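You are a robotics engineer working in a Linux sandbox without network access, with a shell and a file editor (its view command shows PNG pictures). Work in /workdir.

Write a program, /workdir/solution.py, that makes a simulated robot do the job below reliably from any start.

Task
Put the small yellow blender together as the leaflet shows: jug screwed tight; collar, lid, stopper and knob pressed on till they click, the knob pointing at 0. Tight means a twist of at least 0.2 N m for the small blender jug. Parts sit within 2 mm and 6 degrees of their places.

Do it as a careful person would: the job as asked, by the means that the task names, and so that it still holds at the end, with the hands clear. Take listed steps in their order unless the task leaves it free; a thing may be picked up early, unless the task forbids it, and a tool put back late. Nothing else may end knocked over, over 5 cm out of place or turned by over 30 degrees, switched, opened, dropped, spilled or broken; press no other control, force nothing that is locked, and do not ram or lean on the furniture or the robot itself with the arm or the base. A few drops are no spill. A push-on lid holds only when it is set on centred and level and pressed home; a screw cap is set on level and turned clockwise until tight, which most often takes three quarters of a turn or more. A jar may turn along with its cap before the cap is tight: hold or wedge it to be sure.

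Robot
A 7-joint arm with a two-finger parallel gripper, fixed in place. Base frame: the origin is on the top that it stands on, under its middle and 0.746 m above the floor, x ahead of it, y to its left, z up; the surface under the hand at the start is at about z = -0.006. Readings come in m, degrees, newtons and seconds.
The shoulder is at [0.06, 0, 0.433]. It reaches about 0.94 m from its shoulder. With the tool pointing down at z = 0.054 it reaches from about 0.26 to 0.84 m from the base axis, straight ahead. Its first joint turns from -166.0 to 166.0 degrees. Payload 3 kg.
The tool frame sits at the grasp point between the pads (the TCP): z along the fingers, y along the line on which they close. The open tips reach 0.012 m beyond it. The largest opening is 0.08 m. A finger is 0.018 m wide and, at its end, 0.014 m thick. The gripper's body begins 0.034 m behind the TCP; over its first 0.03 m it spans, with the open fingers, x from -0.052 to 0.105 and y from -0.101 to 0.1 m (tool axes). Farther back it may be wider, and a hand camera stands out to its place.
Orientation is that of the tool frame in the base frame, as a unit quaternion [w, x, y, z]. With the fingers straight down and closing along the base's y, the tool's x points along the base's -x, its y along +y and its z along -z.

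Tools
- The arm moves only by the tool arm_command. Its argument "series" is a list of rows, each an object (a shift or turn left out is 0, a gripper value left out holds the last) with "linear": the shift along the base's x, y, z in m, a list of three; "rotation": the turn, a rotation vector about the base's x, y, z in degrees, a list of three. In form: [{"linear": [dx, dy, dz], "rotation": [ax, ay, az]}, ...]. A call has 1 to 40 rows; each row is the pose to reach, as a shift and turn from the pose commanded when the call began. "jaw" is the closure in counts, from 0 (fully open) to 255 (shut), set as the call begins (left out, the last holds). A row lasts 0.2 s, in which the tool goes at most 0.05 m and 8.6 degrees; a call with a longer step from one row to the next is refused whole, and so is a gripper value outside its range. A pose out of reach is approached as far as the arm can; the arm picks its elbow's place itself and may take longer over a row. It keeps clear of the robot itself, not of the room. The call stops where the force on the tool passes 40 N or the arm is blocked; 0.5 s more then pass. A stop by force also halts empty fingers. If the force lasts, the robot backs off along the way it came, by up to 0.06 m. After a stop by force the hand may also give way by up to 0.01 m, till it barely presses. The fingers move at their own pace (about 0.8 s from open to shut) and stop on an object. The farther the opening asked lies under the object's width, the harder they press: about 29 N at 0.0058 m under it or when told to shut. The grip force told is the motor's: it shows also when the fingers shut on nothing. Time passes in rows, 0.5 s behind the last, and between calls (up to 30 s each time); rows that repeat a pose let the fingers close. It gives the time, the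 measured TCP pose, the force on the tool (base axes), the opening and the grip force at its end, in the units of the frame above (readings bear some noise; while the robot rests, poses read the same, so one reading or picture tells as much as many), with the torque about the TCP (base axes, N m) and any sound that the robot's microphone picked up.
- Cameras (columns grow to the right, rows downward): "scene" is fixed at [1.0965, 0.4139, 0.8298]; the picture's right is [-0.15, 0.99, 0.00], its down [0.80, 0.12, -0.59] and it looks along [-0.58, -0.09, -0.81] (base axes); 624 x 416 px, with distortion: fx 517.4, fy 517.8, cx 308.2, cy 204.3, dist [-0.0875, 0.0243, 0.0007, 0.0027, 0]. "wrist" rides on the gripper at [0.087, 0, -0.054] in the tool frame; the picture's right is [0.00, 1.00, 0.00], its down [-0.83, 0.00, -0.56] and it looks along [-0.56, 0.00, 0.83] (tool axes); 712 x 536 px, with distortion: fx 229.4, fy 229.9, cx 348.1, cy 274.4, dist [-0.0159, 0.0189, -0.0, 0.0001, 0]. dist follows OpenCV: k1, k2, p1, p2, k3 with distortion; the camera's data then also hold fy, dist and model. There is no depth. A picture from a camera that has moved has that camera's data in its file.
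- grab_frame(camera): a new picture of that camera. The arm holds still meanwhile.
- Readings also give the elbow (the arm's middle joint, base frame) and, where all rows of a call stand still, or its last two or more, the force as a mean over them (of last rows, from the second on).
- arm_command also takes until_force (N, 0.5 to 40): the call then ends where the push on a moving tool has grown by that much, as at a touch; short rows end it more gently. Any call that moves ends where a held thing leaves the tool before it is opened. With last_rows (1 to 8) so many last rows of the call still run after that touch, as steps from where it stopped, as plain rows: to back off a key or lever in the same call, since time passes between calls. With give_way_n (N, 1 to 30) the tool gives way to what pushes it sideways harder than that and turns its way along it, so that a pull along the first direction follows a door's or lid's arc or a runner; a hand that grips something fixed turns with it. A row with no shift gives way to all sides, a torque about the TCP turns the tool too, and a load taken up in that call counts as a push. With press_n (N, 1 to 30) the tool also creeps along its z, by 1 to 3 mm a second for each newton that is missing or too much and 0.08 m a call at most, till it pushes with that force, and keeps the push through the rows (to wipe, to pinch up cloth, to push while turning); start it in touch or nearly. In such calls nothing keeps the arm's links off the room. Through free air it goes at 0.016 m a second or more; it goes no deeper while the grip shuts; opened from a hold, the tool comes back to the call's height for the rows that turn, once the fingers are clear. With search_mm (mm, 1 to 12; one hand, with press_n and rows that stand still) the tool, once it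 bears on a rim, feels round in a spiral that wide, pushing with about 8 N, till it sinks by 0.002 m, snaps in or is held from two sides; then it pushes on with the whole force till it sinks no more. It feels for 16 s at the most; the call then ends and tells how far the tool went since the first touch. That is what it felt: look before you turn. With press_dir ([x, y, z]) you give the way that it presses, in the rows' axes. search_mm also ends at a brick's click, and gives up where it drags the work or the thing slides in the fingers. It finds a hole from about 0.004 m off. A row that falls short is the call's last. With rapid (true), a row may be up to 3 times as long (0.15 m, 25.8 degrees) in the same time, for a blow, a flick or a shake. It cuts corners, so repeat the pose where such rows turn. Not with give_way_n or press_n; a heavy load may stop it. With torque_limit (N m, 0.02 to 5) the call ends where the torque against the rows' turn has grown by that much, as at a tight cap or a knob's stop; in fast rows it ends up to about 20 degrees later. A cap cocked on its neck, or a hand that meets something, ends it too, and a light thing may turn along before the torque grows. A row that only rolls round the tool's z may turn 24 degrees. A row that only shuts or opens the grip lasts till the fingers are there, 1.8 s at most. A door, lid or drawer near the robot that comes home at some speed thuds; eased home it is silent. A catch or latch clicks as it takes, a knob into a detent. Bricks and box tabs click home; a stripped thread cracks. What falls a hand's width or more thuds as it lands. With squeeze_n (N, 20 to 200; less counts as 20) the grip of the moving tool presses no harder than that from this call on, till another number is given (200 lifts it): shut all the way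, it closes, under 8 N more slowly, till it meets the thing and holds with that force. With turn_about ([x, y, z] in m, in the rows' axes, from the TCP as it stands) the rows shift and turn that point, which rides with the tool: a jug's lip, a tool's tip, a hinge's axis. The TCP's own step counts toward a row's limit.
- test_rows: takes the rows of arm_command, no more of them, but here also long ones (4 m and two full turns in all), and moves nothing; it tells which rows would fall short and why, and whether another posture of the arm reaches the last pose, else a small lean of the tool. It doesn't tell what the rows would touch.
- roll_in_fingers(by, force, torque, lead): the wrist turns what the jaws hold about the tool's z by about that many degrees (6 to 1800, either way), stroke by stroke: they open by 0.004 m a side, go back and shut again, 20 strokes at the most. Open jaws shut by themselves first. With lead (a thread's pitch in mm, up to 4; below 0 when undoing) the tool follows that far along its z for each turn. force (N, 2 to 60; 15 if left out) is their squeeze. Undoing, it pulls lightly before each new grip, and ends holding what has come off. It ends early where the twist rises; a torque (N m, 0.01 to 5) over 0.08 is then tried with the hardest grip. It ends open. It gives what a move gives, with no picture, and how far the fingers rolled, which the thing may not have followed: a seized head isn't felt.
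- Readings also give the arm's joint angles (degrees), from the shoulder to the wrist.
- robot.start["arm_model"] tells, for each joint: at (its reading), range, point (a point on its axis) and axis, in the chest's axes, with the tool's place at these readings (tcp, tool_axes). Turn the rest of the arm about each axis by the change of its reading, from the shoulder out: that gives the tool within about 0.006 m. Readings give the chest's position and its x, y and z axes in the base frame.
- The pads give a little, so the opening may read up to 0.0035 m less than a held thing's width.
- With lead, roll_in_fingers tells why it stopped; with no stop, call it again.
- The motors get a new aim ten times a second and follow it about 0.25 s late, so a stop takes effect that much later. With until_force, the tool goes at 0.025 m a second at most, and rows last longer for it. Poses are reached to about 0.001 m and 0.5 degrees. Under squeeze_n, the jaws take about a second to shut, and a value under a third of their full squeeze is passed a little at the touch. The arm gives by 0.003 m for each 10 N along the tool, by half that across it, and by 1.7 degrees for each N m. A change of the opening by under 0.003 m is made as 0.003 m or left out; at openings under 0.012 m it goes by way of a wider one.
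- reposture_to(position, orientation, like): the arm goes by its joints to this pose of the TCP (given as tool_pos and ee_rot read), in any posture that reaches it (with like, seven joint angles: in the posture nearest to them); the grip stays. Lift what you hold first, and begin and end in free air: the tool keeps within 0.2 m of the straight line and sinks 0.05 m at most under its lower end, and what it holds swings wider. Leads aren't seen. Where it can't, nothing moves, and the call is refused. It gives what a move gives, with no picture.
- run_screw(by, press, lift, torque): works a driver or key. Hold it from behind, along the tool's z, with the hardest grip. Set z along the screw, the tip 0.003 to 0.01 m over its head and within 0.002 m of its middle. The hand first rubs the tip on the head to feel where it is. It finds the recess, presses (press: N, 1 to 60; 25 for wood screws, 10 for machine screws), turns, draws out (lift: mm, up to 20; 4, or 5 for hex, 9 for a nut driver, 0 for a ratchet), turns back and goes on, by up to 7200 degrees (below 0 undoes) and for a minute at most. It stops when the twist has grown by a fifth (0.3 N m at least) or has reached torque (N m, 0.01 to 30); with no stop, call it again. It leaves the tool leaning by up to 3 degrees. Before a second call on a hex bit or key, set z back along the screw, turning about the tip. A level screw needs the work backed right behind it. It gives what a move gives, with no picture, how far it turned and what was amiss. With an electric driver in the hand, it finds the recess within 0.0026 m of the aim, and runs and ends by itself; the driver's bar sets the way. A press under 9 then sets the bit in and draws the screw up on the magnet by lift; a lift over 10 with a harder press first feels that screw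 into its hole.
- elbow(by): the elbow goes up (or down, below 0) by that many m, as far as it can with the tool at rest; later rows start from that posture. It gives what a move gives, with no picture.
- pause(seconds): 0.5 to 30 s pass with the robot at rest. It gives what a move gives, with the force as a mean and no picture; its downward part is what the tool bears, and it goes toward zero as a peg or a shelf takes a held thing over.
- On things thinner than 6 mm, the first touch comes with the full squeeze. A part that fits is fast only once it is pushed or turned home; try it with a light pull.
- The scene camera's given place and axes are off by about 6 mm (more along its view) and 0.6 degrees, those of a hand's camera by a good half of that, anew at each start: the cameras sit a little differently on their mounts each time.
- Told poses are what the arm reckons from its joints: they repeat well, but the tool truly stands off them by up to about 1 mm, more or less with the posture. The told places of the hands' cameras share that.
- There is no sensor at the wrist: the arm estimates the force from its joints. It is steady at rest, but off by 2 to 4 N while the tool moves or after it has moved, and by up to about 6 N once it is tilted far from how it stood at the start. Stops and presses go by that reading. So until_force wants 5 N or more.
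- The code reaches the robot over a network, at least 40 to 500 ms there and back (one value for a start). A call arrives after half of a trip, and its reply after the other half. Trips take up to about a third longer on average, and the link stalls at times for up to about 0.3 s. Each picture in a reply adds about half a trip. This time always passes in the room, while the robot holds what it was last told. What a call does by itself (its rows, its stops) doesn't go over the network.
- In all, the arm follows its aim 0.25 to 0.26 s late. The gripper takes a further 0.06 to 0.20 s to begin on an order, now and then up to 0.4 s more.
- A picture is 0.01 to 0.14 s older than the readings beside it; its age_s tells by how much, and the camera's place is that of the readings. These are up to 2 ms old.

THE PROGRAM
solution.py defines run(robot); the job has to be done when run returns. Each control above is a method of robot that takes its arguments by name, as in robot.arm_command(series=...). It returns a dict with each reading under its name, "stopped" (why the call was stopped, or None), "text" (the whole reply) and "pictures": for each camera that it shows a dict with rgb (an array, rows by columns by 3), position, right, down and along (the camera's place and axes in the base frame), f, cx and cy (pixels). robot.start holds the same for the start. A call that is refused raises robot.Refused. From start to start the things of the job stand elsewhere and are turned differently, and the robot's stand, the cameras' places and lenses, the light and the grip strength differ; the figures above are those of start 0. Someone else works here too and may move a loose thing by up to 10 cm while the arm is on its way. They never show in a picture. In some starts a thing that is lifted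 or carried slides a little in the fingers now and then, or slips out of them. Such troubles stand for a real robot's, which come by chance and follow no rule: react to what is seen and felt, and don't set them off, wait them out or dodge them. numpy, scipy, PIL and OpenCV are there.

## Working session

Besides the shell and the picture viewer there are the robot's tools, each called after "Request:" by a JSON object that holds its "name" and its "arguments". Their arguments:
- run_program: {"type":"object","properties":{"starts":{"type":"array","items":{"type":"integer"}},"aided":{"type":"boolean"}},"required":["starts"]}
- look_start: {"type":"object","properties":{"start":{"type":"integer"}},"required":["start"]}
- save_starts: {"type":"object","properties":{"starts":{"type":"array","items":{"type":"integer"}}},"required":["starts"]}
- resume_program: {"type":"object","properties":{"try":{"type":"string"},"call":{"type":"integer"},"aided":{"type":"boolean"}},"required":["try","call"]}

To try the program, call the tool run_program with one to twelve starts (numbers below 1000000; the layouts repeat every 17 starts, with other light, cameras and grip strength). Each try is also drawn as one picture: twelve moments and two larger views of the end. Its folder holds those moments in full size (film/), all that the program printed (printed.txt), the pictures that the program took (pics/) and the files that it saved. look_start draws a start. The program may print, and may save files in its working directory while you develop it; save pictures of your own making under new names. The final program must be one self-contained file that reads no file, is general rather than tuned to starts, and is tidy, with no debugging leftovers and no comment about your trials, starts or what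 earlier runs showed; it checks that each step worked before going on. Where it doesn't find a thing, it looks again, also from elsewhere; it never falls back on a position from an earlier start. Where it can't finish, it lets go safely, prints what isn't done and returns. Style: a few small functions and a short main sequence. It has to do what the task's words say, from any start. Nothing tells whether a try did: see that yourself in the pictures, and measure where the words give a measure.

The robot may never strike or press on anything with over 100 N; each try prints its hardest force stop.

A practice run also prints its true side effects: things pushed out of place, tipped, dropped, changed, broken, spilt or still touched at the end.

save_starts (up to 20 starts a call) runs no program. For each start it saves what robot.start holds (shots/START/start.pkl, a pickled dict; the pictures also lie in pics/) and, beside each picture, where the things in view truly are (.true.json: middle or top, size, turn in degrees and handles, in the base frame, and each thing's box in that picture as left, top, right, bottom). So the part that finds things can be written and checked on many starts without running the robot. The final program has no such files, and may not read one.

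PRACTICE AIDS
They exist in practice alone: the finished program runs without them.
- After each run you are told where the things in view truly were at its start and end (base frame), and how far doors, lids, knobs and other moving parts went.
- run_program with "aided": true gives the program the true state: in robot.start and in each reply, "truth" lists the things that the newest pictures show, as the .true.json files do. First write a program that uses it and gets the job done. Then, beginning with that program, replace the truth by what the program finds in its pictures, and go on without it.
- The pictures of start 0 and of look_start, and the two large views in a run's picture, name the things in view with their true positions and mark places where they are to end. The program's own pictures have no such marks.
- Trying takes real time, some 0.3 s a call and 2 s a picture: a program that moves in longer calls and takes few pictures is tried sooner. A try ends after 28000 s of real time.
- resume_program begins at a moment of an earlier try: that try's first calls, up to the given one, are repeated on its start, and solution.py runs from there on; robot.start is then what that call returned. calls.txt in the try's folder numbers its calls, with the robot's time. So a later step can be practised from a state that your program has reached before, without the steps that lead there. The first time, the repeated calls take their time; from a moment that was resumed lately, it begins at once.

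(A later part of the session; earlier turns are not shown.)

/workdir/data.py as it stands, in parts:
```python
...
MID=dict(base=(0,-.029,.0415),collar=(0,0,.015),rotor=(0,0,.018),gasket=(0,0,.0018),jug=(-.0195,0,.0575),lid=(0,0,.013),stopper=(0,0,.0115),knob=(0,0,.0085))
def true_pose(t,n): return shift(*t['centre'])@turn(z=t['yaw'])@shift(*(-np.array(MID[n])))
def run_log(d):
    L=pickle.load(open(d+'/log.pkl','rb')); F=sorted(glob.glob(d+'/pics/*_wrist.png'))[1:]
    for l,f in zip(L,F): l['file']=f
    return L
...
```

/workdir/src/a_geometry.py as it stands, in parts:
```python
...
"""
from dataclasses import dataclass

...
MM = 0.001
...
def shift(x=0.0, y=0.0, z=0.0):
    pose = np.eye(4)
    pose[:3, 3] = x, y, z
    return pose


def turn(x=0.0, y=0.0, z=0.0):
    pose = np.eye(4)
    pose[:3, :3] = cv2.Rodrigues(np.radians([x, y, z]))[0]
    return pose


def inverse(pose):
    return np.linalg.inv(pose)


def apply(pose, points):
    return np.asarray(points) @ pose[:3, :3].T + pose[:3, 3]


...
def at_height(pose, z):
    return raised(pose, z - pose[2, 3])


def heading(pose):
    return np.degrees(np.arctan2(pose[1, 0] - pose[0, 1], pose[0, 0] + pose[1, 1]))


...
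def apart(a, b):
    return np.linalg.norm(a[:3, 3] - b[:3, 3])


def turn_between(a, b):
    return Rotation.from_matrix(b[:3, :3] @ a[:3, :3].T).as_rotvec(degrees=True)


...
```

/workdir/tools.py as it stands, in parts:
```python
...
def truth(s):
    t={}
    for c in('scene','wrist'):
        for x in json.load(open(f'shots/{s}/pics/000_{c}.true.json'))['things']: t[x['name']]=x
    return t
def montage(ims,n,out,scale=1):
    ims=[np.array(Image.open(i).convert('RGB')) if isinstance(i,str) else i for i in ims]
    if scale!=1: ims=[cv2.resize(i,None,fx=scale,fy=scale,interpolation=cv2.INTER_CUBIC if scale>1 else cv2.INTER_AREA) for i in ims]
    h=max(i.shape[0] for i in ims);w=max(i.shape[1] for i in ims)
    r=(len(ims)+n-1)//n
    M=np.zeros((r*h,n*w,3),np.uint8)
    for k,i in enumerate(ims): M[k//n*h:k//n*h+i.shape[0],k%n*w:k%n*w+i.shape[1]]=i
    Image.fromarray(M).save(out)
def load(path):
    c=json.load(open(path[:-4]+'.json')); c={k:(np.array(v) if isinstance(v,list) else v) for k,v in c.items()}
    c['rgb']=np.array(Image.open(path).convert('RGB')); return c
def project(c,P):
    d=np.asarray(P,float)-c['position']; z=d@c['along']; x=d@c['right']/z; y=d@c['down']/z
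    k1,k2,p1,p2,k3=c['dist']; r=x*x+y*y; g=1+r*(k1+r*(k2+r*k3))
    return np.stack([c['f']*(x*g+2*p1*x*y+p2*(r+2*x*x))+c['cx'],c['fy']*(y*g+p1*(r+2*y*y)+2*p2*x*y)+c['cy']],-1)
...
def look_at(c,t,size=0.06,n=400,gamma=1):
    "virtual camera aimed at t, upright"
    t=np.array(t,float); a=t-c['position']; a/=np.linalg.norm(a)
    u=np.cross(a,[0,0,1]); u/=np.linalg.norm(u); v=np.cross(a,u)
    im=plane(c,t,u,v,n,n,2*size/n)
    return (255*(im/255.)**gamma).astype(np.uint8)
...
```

View /workdir/v/a.png

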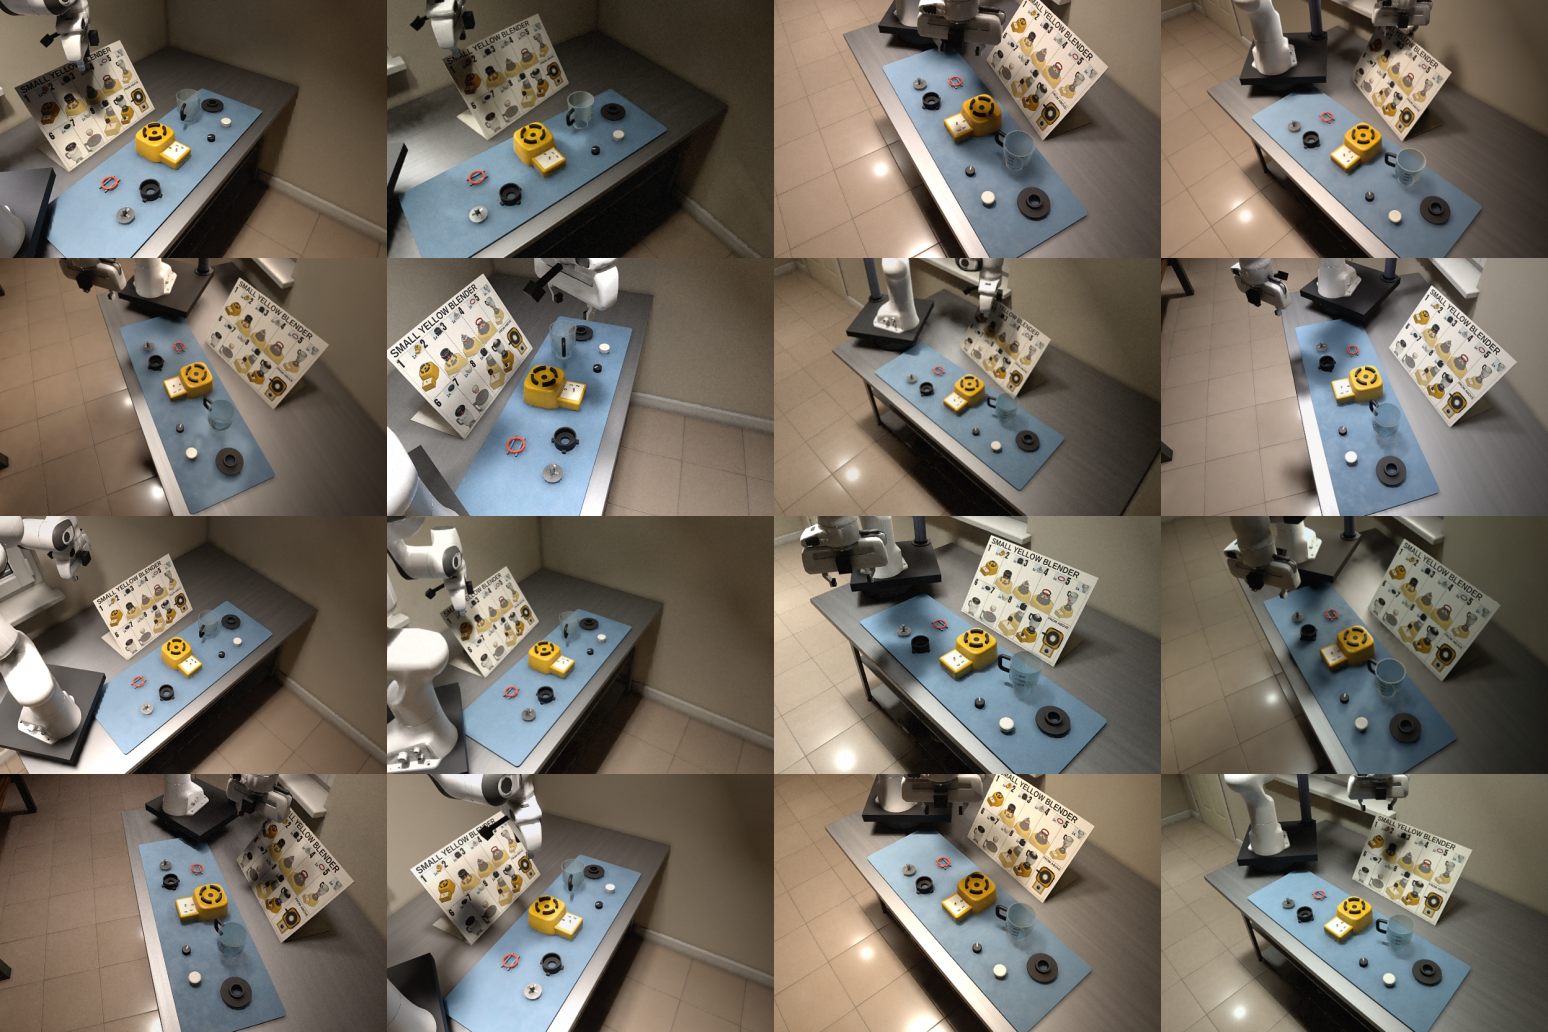

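```bash
cd /workdir && cat > src/c_vision.py <<'EOF'
# ---------------------------------------------------------------- outlines in pictures

@dataclass
class Figure:
    """Convex bodies that make one silhouette, and those that may hide it. A shape is a list of figures."""
    bodies: list
    behind: list = ()


def lathe(*profile, around=np.arange(0, 360, 7.5)):
    """Corner points of a convex round body, from pairs of radius and height in mm."""
    x, y = np.cos(np.radians(around)), np.sin(np.radians(around))
    return MM * np.vstack([np.c_[r * x, r * y, 0 * x + h] for r, h in profile])


def block(xs, ys, zs):
    return MM * np.array([(x, y, z) for x in xs for y in ys for z in zs], float)


def fingers(opening):
    gap = opening / MM / 2
    pad = block((-10, 10), (gap - 1, gap + 15), (-9, 12.5))
    shank = np.vstack([block((-10, 10), (gap + 4, gap + 16), [-7]), block((-12, 12), (gap, gap + 28), [-36])])
    return [body * [1, side, 1] for body in (pad, shank) for side in (-1, 1)]


def twist(six):
    return shift(*six[:3]) @ turn(*six[3:])


def sample(image, pixels):
    grid = np.clip(pixels, -9, 9999).astype(np.float32)
    return cv2.remap(image, grid[..., 0], grid[..., 1], cv2.INTER_LINEAR)


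class Hull:
    """The image of a convex body."""

    def __init__(self, pixels):
        self.order = cv2.convexHull(pixels.astype(np.float32), returnPoints=False).ravel()
        corners = pixels[self.order]
        sides = np.roll(corners, -1, 0) - corners
        self.lengths = np.linalg.norm(sides, axis=1) + 1e-9
        self.normals = sides[:, ::-1] * [1, -1] / self.lengths[:, None]
        self.levels = (corners * self.normals).sum(1)

    def covers(self, pixels, margin):
        return ((pixels @ self.normals.T - self.levels).max(-1) < margin) & (len(self.order) > 2)

    def walk(self, body, spacing):
        """Evenly spread points of the body along its image's border, with the normals there."""
        way = np.r_[0, np.cumsum(self.lengths)]
        count = int(np.clip(way[-1] / spacing, 12, 150))
        at = np.interp((np.arange(count) + 0.5) / count * way[-1], way, np.arange(len(way)))
        side, share = at.astype(int), at[:, None] % 1
        return body[self.order[side]] * (1 - share) + body[np.roll(self.order, -1)[side]] * share, self.normals[side]


class View:
    """One picture with its camera, and the bodies that hide parts of it."""

    def __init__(self, picture, mount=np.eye(4), hiding=(), lowest=np.inf):
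        self.lens = picture
        self.told = shift(*picture["position"])
        self.told[:3, :3] = np.transpose([picture["right"], picture["down"], picture["along"]])
        self.frame = self.told @ mount
        self.hiding = [Hull(self.project(body)) for body in hiding]
        self.rgb = cv2.GaussianBlur(picture["rgb"].astype(np.float32), (0, 0), 0.7)
        self.limit = [self.rgb.shape[1] - 5, min(self.rgb.shape[0] - 5, picture["cy"] + lowest * picture["f"])]
        self.tones = self.rgb @ np.float32([[0.33, 0.33, 0.33], [-1, 0, 1], [-0.4, 0.8, -0.4]]).T

    @cached_property
    def grain(self):
        """Per pixel the doubled angle of its edge as a vector, of length 1 for a clear edge."""
        gx, gy = (cv2.Sobel(self.tones, -1, *order, scale=0.125) for order in ((1, 0), (0, 1)))
        xx, yy, xy = (gx * gx).sum(2), (gy * gy).sum(2), (gx * gy).sum(2)
        power = xx + yy
        level = power + cv2.GaussianBlur(power, (0, 0), 3) + (1.0 + 0.015 * self.tones[..., 0]) ** 2
        return cv2.GaussianBlur(1.5 * np.dstack([xx - yy, 2 * xy]) / level[..., None], (0, 0), 0.8)

    @cached_property
    def colours(self):
        red, green, blue = np.log(self.rgb + 8).transpose(2, 0, 1)
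        masks = dict(blue=blue - red > 0.15, red=red - green > 0.6,
                     yellow=(green - blue > 0.6) & (red - green < 0.6))
        masks["plain"] = ~np.any(list(masks.values()), 0)
        return {name: mask.astype(np.float32) for name, mask in masks.items()}

    def project(self, points):
        local = (points - self.frame[:3, 3]) @ self.frame[:3, :3]
        depth = np.maximum(local[..., 2], 0.005)
        x, y = np.clip(local[..., 0] / depth, -2, 2), np.clip(local[..., 1] / depth, -2, 2)
        k1, k2, p1, p2, k3 = self.lens.get("dist", np.zeros(5))
        rr = x * x + y * y
        gain = 1 + rr * (k1 + rr * (k2 + rr * k3))
        u = x * gain + 2 * p1 * x * y + p2 * (rr + 2 * x * x)
        v = y * gain + 2 * p2 * x * y + p1 * (rr + 2 * y * y)
        return np.stack([self.lens["f"] * u + self.lens["cx"],
                         self.lens.get("fy", self.lens["f"]) * v + self.lens["cy"]], -1)

    def on_level(self, pixel, z):
        """The point at height z that shows at this pixel."""
        ray = self.frame[:3, :3] @ [pixel[0] - self.lens["cx"], pixel[1] - self.lens["cy"], self.lens["f"]]
        rough = self.frame[:2, 3] + ray[:2] * (z - self.frame[2, 3]) / ray[2]
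        return np.r_[least_squares(lambda xy: self.project(np.r_[xy, z]) - pixel, rough).x, z]

    def shows(self, pixels):
        shown = (pixels > 5).all(-1) & (pixels < self.limit).all(-1)
        for hull in self.hiding:
            shown &= ~hull.covers(pixels, 3)
        return shown

    def outline(self, shape, pose, spacing=3.0):
        """Points on the visible outline, in the part's frame, with their normals in the picture."""
        found = []
        for figure in shape:
            hulls = [Hull(self.project(apply(pose, body))) for body in [*figure.bodies, *figure.behind]]
            walks = [hull.walk(body, spacing) for hull, body in zip(hulls, figure.bodies)]
            owners = np.repeat(np.arange(len(walks)), [len(points) for points, _ in walks])
            points, normals = map(np.vstack, zip(*walks))
            pixels = self.project(apply(pose, points))
            shown = self.shows(pixels)
            for i, hull in enumerate(hulls):
                shown &= (owners == i) | ~hull.covers(pixels, 0.3)
            found.append((points[shown], normals[shown]))
        return tuple(map(np.vstack, zip(*found)))

    def edges(self, pixels, normals, reach):
        """For each point, how far along its normal the best edge lies and how clear it is (0 to 1)."""
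        steps = np.arange(-reach - 2.5, reach + 2.6, 0.25)
        lines = pixels[:, None] + steps[:, None] * normals[:, None]
        across = normals[:, None, ::-1] * [1, -1]
        tones = sum(sample(self.tones, lines + k * across) for k in (-1, 0, 1)) / 3
        slope = 4 * np.linalg.norm(gaussian_filter1d(tones, 2, axis=1, order=1), axis=2)
        before, here, after = slope[:, 9:-11], slope[:, 10:-10], slope[:, 11:-9]
        sharp = here - 0.5 * (slope[:, :-20] + slope[:, 20:])
        peaks = np.maximum(sharp, 0) * (here > before) * (here >= after)
        best = np.arange(len(pixels)), (peaks * np.exp(-(steps[10:-10] / reach) ** 2)).argmax(1)
        fine = 0.125 * (before - after)[best] / np.minimum((before - 2 * here + after)[best], -1e-6)
        clear = peaks[best] ** 2 / (peaks[best] ** 2 + (1.0 + 0.012 * tones[..., 0].mean(1)) ** 2)
        return steps[10:-10][best[1]] + np.clip(fine, -0.2, 0.2), clear

    def support(self, shape, pose):
        """The share of the shape's outline that the picture bears out."""
        points, normals = self.outline(shape, pose)
        if len(points) < 10:
            return 0.0
        return self.edges(self.project(apply(pose, points)), normals, 1.25)[1].mean()

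    def match(self, shape, poses, colour=None):
        """The best of poses that lie near to each other, with its score; colour is that within the outline."""
        points, normals = self.outline(shape, poses[len(poses) // 2], 4.0)
        if len(points) < 10:
            return 0.0, poses[0]
        pixels = self.project(points @ poses[:, :3, :3].transpose(0, 2, 1) + poses[:, None, :3, 3])
        doubled = np.c_[normals[:, 0] ** 2 - normals[:, 1] ** 2, 2 * normals.prod(1)]
        scores = (sample(self.grain, pixels) * doubled).sum((1, 2)) / (len(points) + 5)
        if colour:
            scores *= 0.4 + 0.6 * sample(self.colours[colour], pixels - 2 * normals).mean(1)
        return scores.max(), poses[scores.argmax()]


def edge_gaps(view, shape, pose, reach):
    """Finds the outline's edges and gives a function that tells how far another pose misses them."""
    points, normals = view.outline(shape, pose)
    if not len(points):
        return lambda other: np.zeros(0)
    pixels = view.project(apply(pose, points))
    offsets, clear = view.edges(pixels, normals, reach)
    return lambda other: clear * (((view.project(apply(other, points)) - pixels) * normals).sum(1) - offsets)


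def solve(gaps, spread, scale):
    """The most likely parameters, each expected to lie within its spread."""
    def residuals(x):
        r = gaps(x * spread) / scale
        return np.r_[np.sign(r) * np.sqrt(np.log1p(r * r)), x]
    return least_squares(residuals, np.zeros(len(spread)), method="lm", xtol=1e-3, ftol=1e-4).x * spread


def refine(views, shape, pose, spread, pivot=None):
    """Moves the pose onto the pictures' edges, by shifts and turns about the pivot's axes."""
    pivot = shift(*pose[:3, 3]) if pivot is None else pivot
    for reach in (3.0, 2.0, 1.25):
        finders, local = [edge_gaps(view, shape, pose, reach) for view in views], inverse(pivot) @ pose
        six = solve(lambda x: np.concatenate([gaps(pivot @ twist(x) @ local) for gaps in finders]), spread, reach / 3)
        pose = pivot @ twist(six) @ local
    return pose


def slid(pose, span, step):
    """The pose at the places of a level grid round it."""
    ticks = np.arange(-round(span / step), round(span / step) + 1) * step
    poses = np.tile(pose, (len(ticks) ** 2, 1, 1))
    poses[:, :2, 3] += np.stack(np.meshgrid(ticks, ticks), -1).reshape(-1, 2)
    return poses


def best(scored):
    return max(scored, key=lambda entry: entry[0])


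EOF
sed -i 's/^from dataclasses import dataclass/from dataclasses import dataclass\nfrom functools import cached_property/' src/a_geometry.py
cat > src/d_shapes.py <<'EOF'
# ---------------------------------------------------------------- the blender's shapes

HOUSING = np.vstack([block((-58, 58), (-58, 58), [0]), block((-48, 48), (-51, 51), [72])])
SOCKET = [lathe((38, 72), (38, 83), (32.3, 83), (30.3, 81), (30.3, 72), around=quarter + start + np.linspace(0, 10.8, 3))
          for quarter in (0, 90, 180, 270) for start in np.linspace(12.6, 66.6, 6)]
DIAL = block((-34.5, 34.5), (-113, -54), [41])
BASE = [Figure([*SOCKET, lathe((9, 72), (9, 73.3))]), Figure([DIAL], [HOUSING])]


EOF
cat > src/e_find.py <<'EOF'
# ---------------------------------------------------------------- finding things

LEVEL = np.array([3 * MM, 3 * MM, 0, 0, 0, 3])
UPRIGHT = np.array([3 * MM, 3 * MM, 3 * MM, 0, 0, 3])


def patches(mask, least):
    count, labels, stats, _ = cv2.connectedComponentsWithStats(mask.astype(np.uint8))
    return [labels == i for i in range(1, count) if stats[i, cv2.CC_STAT_AREA] >= least]


def centre_of(mask):
    return np.argwhere(mask).mean(0)[::-1]


def spot_base(view, floor):
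    """The motor base is the yellow patch with the most blue board round it."""
    yellow = patches(view.colours["yellow"], 200)
    if not yellow:
        return 0.0, None
    patch = max(yellow, key=lambda p: (cv2.dilate(p.astype(np.uint8), np.ones((13, 13))) * view.colours["blue"]).sum())
    middle = at_height(shift(*view.on_level(centre_of(patch), floor + 0.045)), floor)
    step = 1.2 * apart(middle, view.frame) / view.lens["f"]
    return best(view.match(BASE, slid(middle @ turn(z=yaw) @ shift(y=0.012), 0.03, step)) for yaw in range(0, 360, 3))


def calibrate(views, base):
    """Fits the hand camera's mount and the motor base's pose to views from several sides."""
    seen = [refine([view], BASE, view.match(BASE, slid(base, 0.02, 0.7 * MM))[1], UPRIGHT) for view in views]
    spread = np.array([0.01, 0.01, 0.01, 0, 0, 3, *[0.004] * 3, *[0.4] * 3])
    for reach, scale in ((2.0, 3.0), (2.0, 0.7), (1.25, 0.4)):
        finders = [edge_gaps(view, BASE, pose, reach) for view, pose in zip(views, seen)]
        mount = inverse(views[0].told) @ views[0].frame

        def gaps(x):
            for view in views:
                view.frame = view.told @ mount @ twist(x[6:])
            return np.concatenate([finder(base @ twist(x[:6])) for finder in finders])
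        x = solve(gaps, spread, scale)
        gaps(x)
        base = base @ twist(x[:6])
        seen = [base] * len(views)
    return mount @ twist(x[6:]), base


EOF
cat > t1.py <<'EOF'
from data import *
from tools import truth
for s in range(17):
    v=View(load(f'shots/{s}/pics/000_scene.png')); t=time.time(); sc,p=spot_base(v,.004)
    T=true_pose(truth(s)['yellow motor base'],'base'); d=inverse(T)@p
    print(s,round(sc,2),d[:3,3]*1e3,round(heading(d),1),round(time.time()-t,1))
EOF
python3 t1.py
```

```text
0 0.6 [-12.37   2.56  -0.5 ] 1.0 0.8
1 0.65 [-4.16 11.42 -3.5 ] -1.0 0.7
2 0.64 [ 0.36 -9.03  3.5 ] -1.0 0.7
3 0.63 [ 8.91 -2.57  1.5 ] -1.0 0.8
4 0.69 [-0.97  1.22  0.5 ] -0.0 0.7
5 0.66 [ -2.22 -13.97  -3.5 ] -1.0 0.6
6 0.68 [-2.71  5.6   0.5 ] 0.0 0.8
7 0.55 [-16.95  -2.49   0.5 ] -2.0 0.6
8 0.64 [-6.21 -0.69 -2.5 ] -1.0 0.7
9 0.58 [ 7.64 16.2  -4.5 ] 1.0 0.6
10 0.6 [-1.44  6.22  0.5 ] -0.0 0.6
11 0.66 [-8.32  6.75  2.5 ] 1.0 0.8
12 0.65 [ 3.63 -6.47  1.5 ] 1.0 0.7
13 0.66 [ 4.39 -8.97 -4.5 ] 1.0 0.7
14 0.68 [-6.87 -6.38  2.5 ] -0.0 0.7
15 0.68 [ 5.93 -2.41  3.5 ] 1.0 0.8
16 0.64 [-4.36 -4.42 -0.5 ] -2.0 0.7
```

```bash
cd /workdir && cat >> data.py <<'EOF'
def draw(v,shape,pose,size=110,zoom=3,gamma=.6):
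    p,n=v.outline(shape,pose); u=v.project(apply(pose,p)); m=v.project(apply(pose,np.vstack([b for f in shape for b in f.bodies]))); m=np.clip(m,0,[712,536])
    if size is None: size=1.25*np.ptp(m,axis=0).max(); zoom=zoom/size
    m=(m.min(0)+m.max(0))/2
    M=np.array([[zoom,0,zoom*(size/2-m[0])],[0,zoom,zoom*(size/2-m[1])]]); im=cv2.warpAffine((255*(v.lens['rgb']/255.)**gamma).astype(np.uint8),M,(int(round(size*zoom)),)*2,flags=cv2.INTER_CUBIC)
    if len(u):
        c=v.edges(u,n,1.25)[1]
        for q,w in zip(u@M[:,:2].T+M[:,2],c): cv2.circle(im,(int(q[0]*4),int(q[1]*4)),4,(0,255,0) if w>.5 else (255,0,255),-1,cv2.LINE_AA,2)
    return im
RUNS=['runs/015_start%d'%i for i in(1,2,4,5,6,7,9,12)]+['runs/014_start11']
def view_of(l,mount=np.eye(4),extra=()): return View(load(l['file']),mount,[apply(l['tool'],b) for b in fingers(l['opening'])]+list(extra),.72)
def six(d): return np.r_[d[:3,3]*1e3,turn_between(np.eye(4),d)]
EOF
cat > t2.py <<'EOF'
from data import *
out={}; ims=[]
for r in RUNS:
    L=run_log(r); V=[view_of(l) for l in L if l['tag'] in('first','cal')]; t=time.time()
    T=true_pose(L[0]['truth']['base'],'base')
    sc,p=spot_base(V[0],.004); m,b=calibrate(V,p); out[r]=m,b
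    print(r[-7:],round(sc,2),six(inverse(T)@p),six(inverse(T)@b),six(m),np.array([v.support(BASE,b) for v in V]),round(time.time()-t,1))
    if r==RUNS[2]: ims+=[draw(v,BASE,b,None,500) for v in V]
pickle.dump(out,open('cal.pkl','wb')); montage(ims,3,'v/a.png')
EOF
python3 t2.py
```

```text
_start1 0.77 [ 1.86 -2.   -3.5   0.    0.   -1.  ] [ 0.05 -0.46 -0.88  0.    0.   -0.6 ] [ 0.92  0.   -3.46 -0.11  0.35 -0.43] [0.9  0.68 0.8  0.65 0.83 0.73] 3.2
_start2 0.68 [-1.84 -3.23  3.5   0.    0.   -1.  ] [ 0.36 -0.54 -0.13  0.    0.   -0.72] [-0.52  1.69 -3.22 -0.43  0.41 -0.07] [0.83 0.82 0.8  0.69 0.87 0.89] 2.6
_start4 0.76 [ 1.26 -3.05  0.5   0.    0.   -0.  ] [ 0.33 -0.12 -0.9   0.    0.    0.01] [ 0.49 -0.15 -3.84 -0.21  0.36  0.33] [0.83 0.84 0.59 0.46 0.69 0.85] 2.7
_start5 0.68 [-1.17  2.68 -3.5   0.    0.   -1.  ] [-0.65  1.13 -0.01  0.    0.   -0.17] [ 0.13  2.22  0.4   0.14 -0.28 -0.29] [0.83 0.81 0.82 0.71 0.89 0.72] 2.8
_start6 0.76 [0.97 3.44 0.5  0.   0.   0.  ] [-0.47  0.51  0.52  0.    0.    0.11] [-3.13 -2.67  1.   -0.37  0.15  0.04] [0.91 0.69 0.83 0.73 0.79 0.72] 2.8
_start7 0.72 [-0.88 -2.02  0.5   0.    0.    1.  ] [-0.34 -0.17  0.99  0.    0.    0.82] [-0.21  2.31 -4.   -0.12  0.06 -0.14] [0.82 0.73 0.83 0.7  0.77 0.73] 2.8
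_start9 0.73 [-1.52 -1.62 -4.5   0.    0.   -2.  ] [-0.39 -0.78 -0.23  0.    0.   -0.81] [ 0.62  0.89 -2.93 -0.44 -0.33  0.49] [0.86 0.77 0.85 0.68 0.79 0.72] 2.7
start12 0.62 [-2.43 -2.89  1.5   0.    0.    1.  ] [-0.33  0.41 -0.25  0.    0.    0.23] [ 1.27  2.38 -5.32 -0.49  0.14  0.4 ] [0.8  0.73 0.81 0.69 0.8  0.9 ] 2.9
start11 0.77 [-0.3  -0.82  2.5   0.    0.    1.  ] [-0.33 -0.19  0.53  0.    0.    0.46] [-0.17 -1.88 -0.75 -0.46  0.    0.04] [0.9  0.7  0.8  0.71 0.74 0.72] 2.7
```

View /workdir/v/a.png

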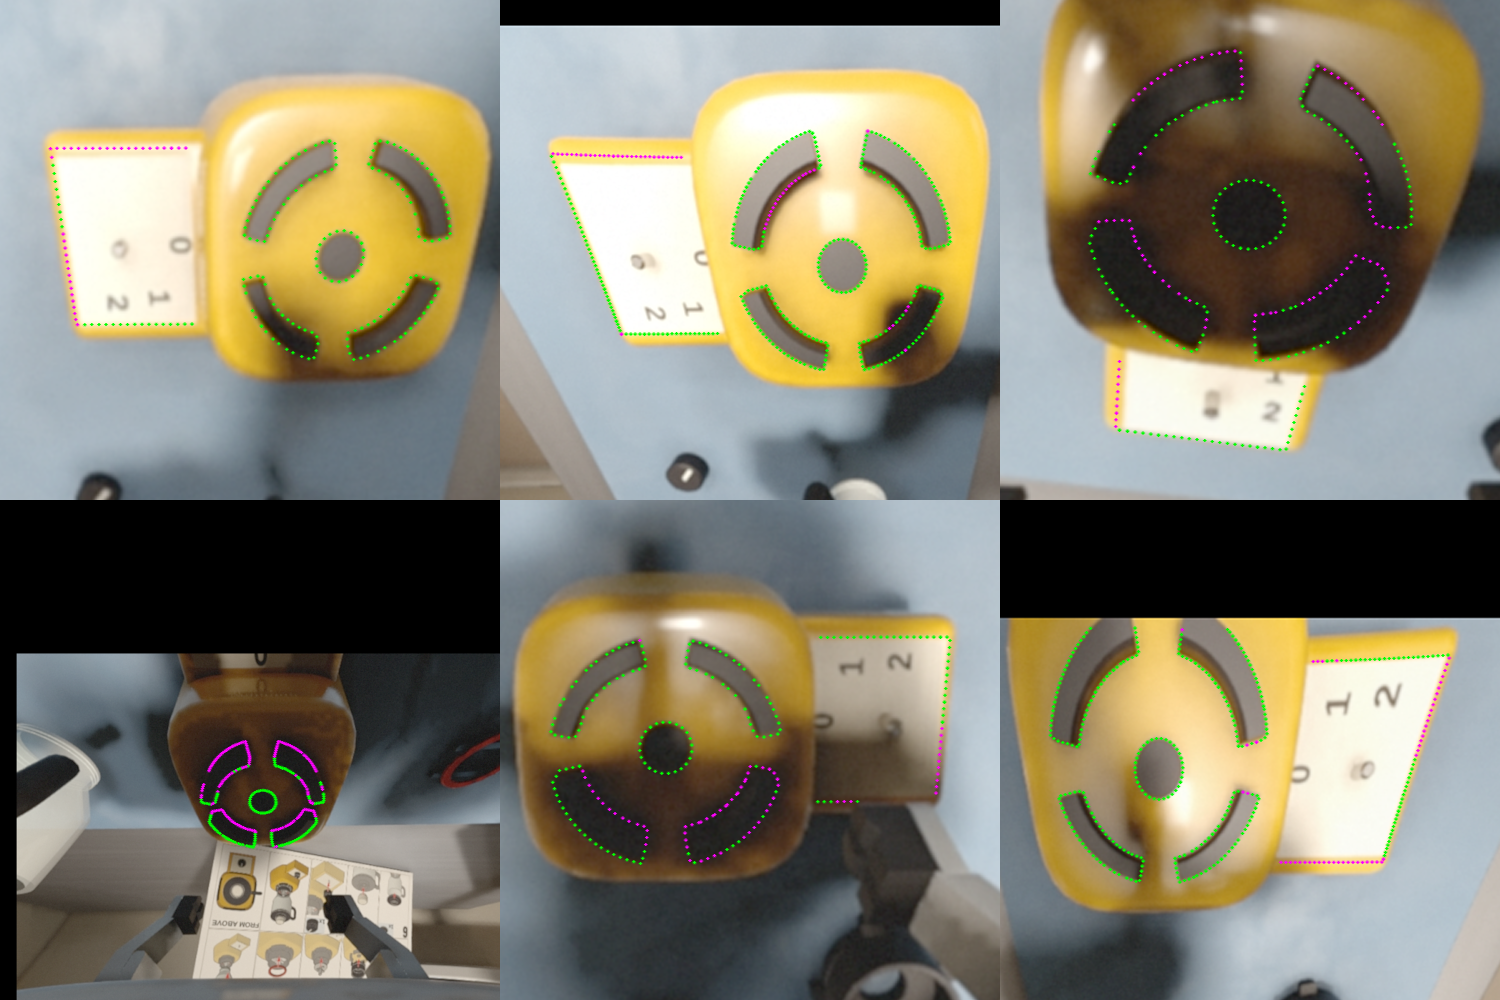

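```bash
cd /workdir && cat > dims.py <<'EOF'
from data import *
CAL=pickle.load(open('cal.pkl','rb'))
def dist(v,shape,pose,q,nq):
    p,n=v.outline(shape,pose,1.5); u=v.project(apply(pose,p))
    k=(((q[:,None]-u)**2).sum(2)+20*((nq[:,None]-n)**2).sum(2)).argmin(1)
    return ((q-u[k])*(n[k]+nq)/2).sum(1)
def fitdims(make,x,cases,free=(0,1),reaches=(3,2,1.5,1.25),prior=1.0):
    "cases: list of [views,pose]"
    x=np.array(x,float); x0=x.copy()
    for reach in reaches:
        rows=[];res=[];W=[]
        for ci,c in enumerate(cases):
            for v in c[0]:
                S=make(*x); p,n=v.outline(S,c[1])
                if len(p)<10: continue
                u=v.project(apply(c[1],p)); o,w=v.edges(u,n,reach); J=np.zeros((len(p),len(x)+len(free)*len(cases)))
                for i in range(len(x)):
                    e=np.eye(len(x))[i]*.25; J[:,i]=np.clip((dist(v,make(*(x-e)),c[1],u,n)-dist(v,make(*(x+e)),c[1],u,n))/.5,-6,6)
                for j,f in enumerate(free):
                    e=np.eye(6)[f]*(1e-4 if f<3 else .1); J[:,len(x)+len(free)*ci+j]=((v.project(apply(c[1]@twist(e),p))-u)*n).sum(1)*10
                rows.append(J);res.append(o);W.append(w)
        J=np.vstack(rows);r=np.concatenate(res);W=np.concatenate(W); d=np.zeros(J.shape[1])
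        for it in range(8):
            w=W**2/(1+((r-J@d)/(reach/4))**2); H=J.T@(w[:,None]*J)+np.eye(len(d))/prior**2
            d=np.linalg.solve(H,J.T@(w*r)-np.r_[x-x0,np.zeros(len(d)-len(x))]/prior**2)
        x+=d[:len(x)]
        for ci,c in enumerate(cases):
            e=np.zeros(6); e[list(free)]=d[len(x)+len(free)*ci:][:len(free)]; e[:3]*=1e-3; c[1]=c[1]@twist(e)
    print(x,'med',np.median(abs(r-J@d)[W>.5]).round(2),'clear',W.mean().round(2))
    return x
EOF
cat > t3.py <<'EOF'
from dims import *
def make(ro,ri,ch,g,rd,hd,dx,y0,y1,dz,lo):
    st=(90-2*g)/6
    S=[lathe((ro,lo),(ro,83),(ri+ch,83),(ri,83-ch),(ri,lo),around=q+g+st*k+np.linspace(0,st,3)) for q in(0,90,180,270) for k in range(6)]
    return [Figure([*S,lathe((rd,lo),(rd,hd))]),Figure([block((-dx,dx),(y0,y1),[dz])],[HOUSING])]
cases=[[[view_of(l,CAL[r][0]) for l in run_log(r) if l['tag'] in('first','cal')],CAL[r][1]] for r in RUNS[:7]]
fitdims(make,[38,30.3,2,12.6,9,73.3,34.5,-113,-54,41,72],cases,(0,1,2,5),(3,2,1.5))
EOF
time python3 t3.py
```

```text
[  38.04   30.41    1.41   12.59    8.85   73.72   33.09 -111.86  -53.9    40.99   72.02] med 0.22 clear 0.88
real	0m42.189s
user	0m42.375s
sys	0m0.312s
```

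```bash
cd /workdir && cat > src/d_shapes.py <<'EOF'
# ---------------------------------------------------------------- the blender's shapes

HOUSING = np.vstack([block((-58, 58), (-58, 58), [0]), block((-48, 48), (-51, 51), [72])])
SOCKET = [lathe((38, 72), (38, 83), (31.8, 83), (30.4, 81.6), (30.4, 72), around=quarter + start + np.linspace(0, 10.8, 3))
          for quarter in (0, 90, 180, 270) for start in np.linspace(12.6, 66.6, 6)]
DIAL = block((-33.1, 33.1), (-111.9, -54), [41])
BASE = [Figure([*SOCKET, lathe((8.9, 72), (8.9, 73.7))]), Figure([DIAL], [HOUSING])]

COLLAR = [Figure([lathe((29.3, 0), (29.3, 30)), block((-36.5, 36.5), (-5, 5), (0, 8)), block((-5, 5), (-36.5, 36.5), (0, 8))]),
          Figure([lathe((25.5, 30))])]
ROTOR = [Figure([lathe((24.3, 7), (24.3, 9)), lathe((5.6, 9), (5.6, 36))], [lathe((16.5, 14), (16.5, 22))])]
GASKET = [Figure([lathe((24.5, 0), (24.5, 3.5))]), Figure([lathe((19, 2))])]
JUG = [Figure([lathe((44, 115), (41, 52), (23.5, 15)), lathe((23.5, 15), (23.5, 0))]), Figure([lathe((44, 115))]), Figure([lathe((40.5, 115))])]
LID = [Figure([lathe((45.5, 5), (45.5, 9)), lathe((21.7, 13), (21.7, 26))]), Figure([lathe((15, 26))])]
STOPPER = [Figure([lathe((18.5, 8), (18.5, 21), (16.5, 23)), lathe((14.6, 0), (14.6, 8))])]
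KNOB = [Figure([lathe((14, 0), (14, 15.5), (12.5, 17))]), Figure([block((-1.5, 1.5), (0, 12), [17])])]


EOF
python3 t2.py | cut -c1-200
cat > t4.py <<'EOF'
from data import *
CAL=pickle.load(open('cal.pkl','rb'))
r=RUNS[int(sys.argv[1])]; L=run_log(r); ims=[]
for tag in('high','low'):
  for l in L:
    if l['tag']==tag:
        n=l['part']; v=view_of(l,CAL[r][0]); p=true_pose(l['truth'][n],n)
        c=load(l['file']); F=v.frame; c.update(position=F[:3,3],right=F[:3,0],down=F[:3,1],along=F[:3,2])
        if n!='jug': ims.append(look_at(c,apply(p,MID[n]),dict(collar=.045,rotor=.035,gasket=.035,lid=.055,stopper=.028,knob=.022)[n],260,.55))
montage(ims,6,'v/a.png')
EOF
python3 t4.py 5
```

```text
_start1 0.84 [ 1.86 -2.   -3.5   0.    0.   -1.  ] [ 0.09 -0.5  -0.33  0.    0.   -0.56] [ 0.8   0.81 -3.66  0.07  0.36 -0.36] [0.97 0.93 0.87 0.65 0.87 0.99] 3.0
_start2 0.68 [-1.84 -3.23  3.5   0.    0.   -1.  ] [ 0.39 -0.54  0.14  0.    0.   -0.04] [-0.02  2.18 -3.28 -0.29  0.23 -0.14] [0.97 0.93 0.84 0.7  0.9  0.99] 2.7
_start4 0.72 [ 1.26 -3.05  0.5   0.    0.   -0.  ] [ 0.42 -0.1  -0.58  0.    0.    0.63] [ 1.02  0.64 -3.92 -0.01  0.16  0.28] [0.98 0.91 0.65 0.46 0.68 0.99] 2.6
_start5 0.68 [-1.17  2.68 -3.5   0.    0.   -1.  ] [-0.64  1.07  0.28  0.    0.   -0.05] [-0.72  2.52  0.33  0.2   0.05 -0.21] [0.92 0.9  0.85 0.72 0.93 0.99] 2.7
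_start6 0.76 [0.97 3.44 0.5  0.   0.   0.  ] [-0.46  0.51  0.61  0.    0.    0.23] [-3.43 -2.44  0.9  -0.32  0.29  0.03] [0.97 0.93 0.86 0.72 0.91 0.99] 2.6
_start7 0.73 [-0.88 -2.02  0.5   0.    0.    1.  ] [-0.36 -0.17  1.12  0.    0.    0.57] [-0.37  2.24 -4.28 -0.19  0.15 -0.15] [0.95 0.95 0.86 0.71 0.96 0.99] 2.5
_start9 0.73 [-2.15 -1.61 -4.5   0.    0.    1.  ] [-0.35 -0.85  0.19  0.    0.   -0.66] [-0.03  1.41 -3.05 -0.31 -0.08  0.56] [0.93 0.87 0.85 0.69 0.9  0.99] 2.5
start12 0.62 [-2.43 -2.89  1.5   0.    0.    1.  ] [-0.36  0.38  0.08  0.    0.   -0.08] [ 1.84  2.9  -5.33 -0.35 -0.08  0.35] [0.91 0.89 0.84 0.69 0.88 0.98] 2.5
start11 0.81 [-0.3  -0.82  2.5   0.    0.    1.  ] [-0.32 -0.19  0.78  0.    0.    0.36] [-0.35 -1.27 -0.91 -0.31  0.08  0.06] [0.98 0.93 0.84 0.7  0.93 0.99] 2.6
```

View /workdir/v/a.png

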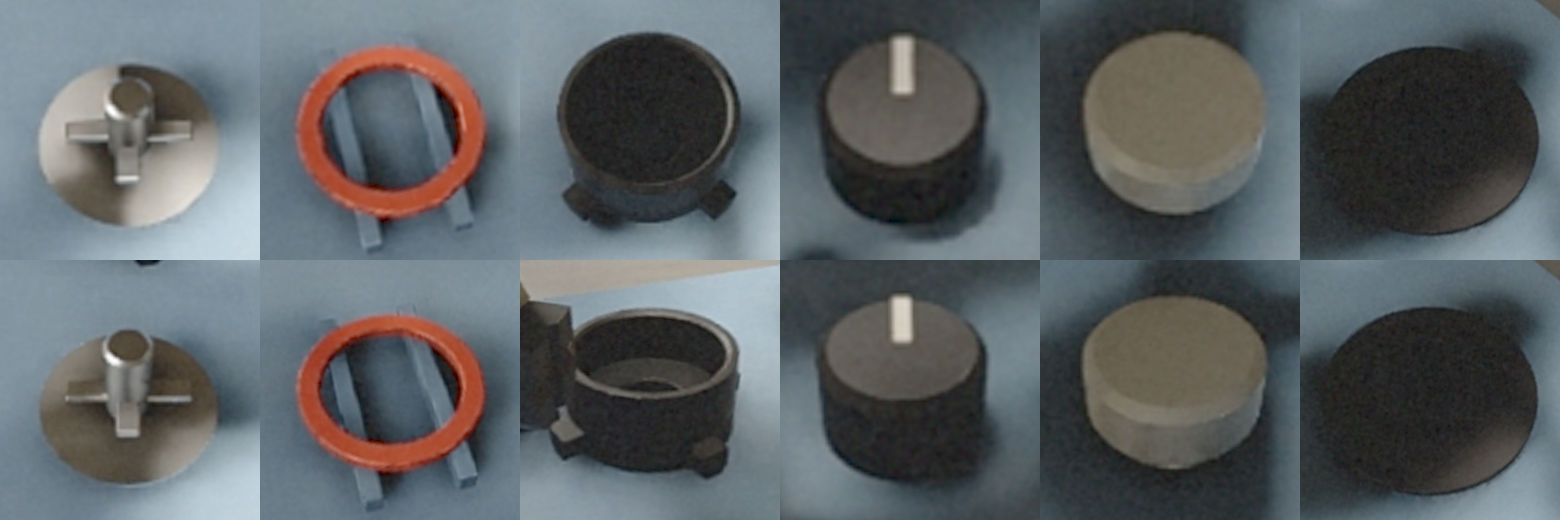

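```bash
cd /workdir && cat > t5.py <<'EOF'
from dims import *
M=dict(
collar=(lambda r,c,top,lr,lw,l0,l1,ri,c0:[Figure([lathe((r-c0,0),(r,c0),(r,top-c),(r-c,top)),block((-lr,lr),(-lw,lw),(l0,l1)),block((-lw,lw),(-lr,lr),(l0,l1))]),Figure([lathe((ri,30))])],[29.3,1,30,36.5,4,1,8,25.5,1],0),
rotor=(lambda r,h0,h1,rs,top:[Figure([lathe((r,h0),(r,h1)),lathe((rs,9),(rs,top-1),(rs-1,top))],[lathe((16.5,14),(16.5,22))])],[24.3,7,9,5.6,36],.001),
gasket=(lambda r,c,h0,h1,ri,hi:[Figure([lathe((r-c,h0),(r,h0+c),(r,h1-c),(r-c,h1))]),Figure([lathe((ri,hi))])],[24.5,.8,0,3.5,18,2],.007),
jug=(lambda r,r2,h2,r3,h3,ri,top:[Figure([lathe((r,top),(r2,h2),(r3,h3)),lathe((r3,h3),(r3,0))]),Figure([lathe((r,top))]),Figure([lathe((ri,top))])],[44,41,52,23.5,15,40.5,115],0),
lid=(lambda r,h0,h1,rb,top,ri:[Figure([lathe((r,h0),(r,h1)),lathe((rb,13),(rb,top))]),Figure([lathe((ri,top))])],[45.5,5,9,21.7,26,15],0),
stopper=(lambda r,h0,c,top,rp:[Figure([lathe((r,h0),(r,top-c),(r-c,top)),lathe((rp,0),(rp,8))])],[18.5,8,2,23,14.6],0),
knob=(lambda r,r1,c,top,w,y0,y1,hb:[Figure([lathe((r,0),(r1,top-c),(r1-c,top))]),Figure([block((-w,w),(y0,y1),[hb])])],[14,14,1.5,16,1.7,2,12,17],0))
ims=[]
for n in sys.argv[1:]:
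    make,x,dz=M[n]; cases=[]
    for r in RUNS[:8]:
        L=run_log(r); m,b=CAL[r]; lo=[l for l in L if l['tag']=='low' and l['part']==n][-1]
        p=at_height(true_pose(lo['truth'][n],n),b[2,3]+dz); V=[]
        for l in L:
            if n in l['truth'] and l['truth'][n]['centre']==lo['truth'][n]['centre'] and apart(l['tool']@shift(.087,0,-.054),p)<.30 and (l['part']==n or l['tag'] in('survey','high')):
                v=view_of(l,m)
                if len(v.outline(make(*x),p)[0])>25 and v.match(make(*x),slid(p,.002,.0005))[0]>.3: V.append(v)
        cases.append([V,p])
    P0=[c[1] for c in cases]; print(n,[len(c[0]) for c in cases]); x=fitdims(make,x,cases,(0,1,5) if n in('collar','knob') else (0,1))
    print(np.array([six(inverse(turn(z=heading(CAL[r][1])))@shift(*(c[1]-p)[:3,3]))[:2] for c,p,r in zip(cases,P0,RUNS)]).T)
    ims+=[draw(v,make(*x),c[1],None,300) for c in cases[4:6] for v in c[0][-3:]][:5]
montage(ims,5,'v/%s.png'%sys.argv[1])
EOF
(python3 t5.py collar rotor gasket > o1.txt &  python3 t5.py jug lid stopper knob > o2.txt; wait); cat o1.txt o2.txt; python3 -c "
from tools import *
import numpy as np
Image.fromarray(np.vstack([np.array(Image.open('v/%s.png'%n)) for n in('collar','jug')])).resize((1125,1575)).save('v/a.png')"
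```

```text
collar [5, 1, 5, 1, 5, 1, 5, 5]
[29.02  0.14 30.63 36.31  5.05  2.1  10.31 25.65  1.28] med 0.39 clear 0.72
[[-1.19  0.21  0.27 -0.   -0.82  0.03 -1.74 -0.43]
 [-1.38 -0.79  0.21  0.15  0.81 -0.31 -0.66  0.01]]
rotor [5, 5, 5, 5, 5, 5, 5, 5]
[24.85 10.04 10.22  5.77 36.44] med 0.31 clear 0.93
[[-0.44 -0.27  0.96 -0.33 -0.21 -0.42 -0.92  0.11]
 [-0.68  0.01  0.29  0.45  0.24 -0.12 -0.23  0.6 ]]
gasket [5, 5, 5, 5, 5, 5, 5, 5]
[24.75  1.07  1.69  4.54 18.61  3.32] med 0.26 clear 0.98
[[-0.28 -0.02  0.36 -1.52 -0.55 -0.49 -1.07 -0.17]
 [-1.43  0.53  0.08  0.43  0.4   0.05 -0.71  0.32]]
jug [6, 6, 6, 6, 6, 6, 6, 6]
[ 44.17  41.17  52.38  24.8   17.44  40.32 115.45] med 0.3 clear 0.77
[[ 1.02  0.72  1.8   0.22  0.53  0.33  0.02  0.55]
 [-0.52  0.11 -0.41  1.16  0.98 -0.02  0.33  0.45]]
lid [4, 4, 4, 4, 4, 4, 4, 4]
[45.54  7.17 12.09 21.7  25.14 15.75] med 0.19 clear 0.65
[[-0.25  0.79  0.64  0.1  -0.15 -0.06 -0.98  0.01]
 [-1.55  0.27 -0.21  0.54  1.12  0.49 -0.38  0.89]]
stopper [5, 5, 5, 5, 2, 5, 5, 5]
[18.62  9.16  1.53 22.69 13.  ] med 0.26 clear 0.9
[[-0.34  0.37  0.62 -0.61 -0.32 -0.24 -1.01 -0.18]
 [-1.08 -0.   -0.55  0.18  0.77 -0.87 -1.44  0.49]]
knob [6, 6, 6, 6, 6, 6, 6, 6]
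[13.72 13.86  0.77 16.62  1.48  0.92 12.15 17.97] med 0.28 clear 0.86
[[-0.56  0.16  1.33 -1.09 -0.43 -0.43 -1.73 -0.49]
 [-1.32 -0.69 -0.54  0.38  0.74 -1.45 -0.21  0.48]]
```

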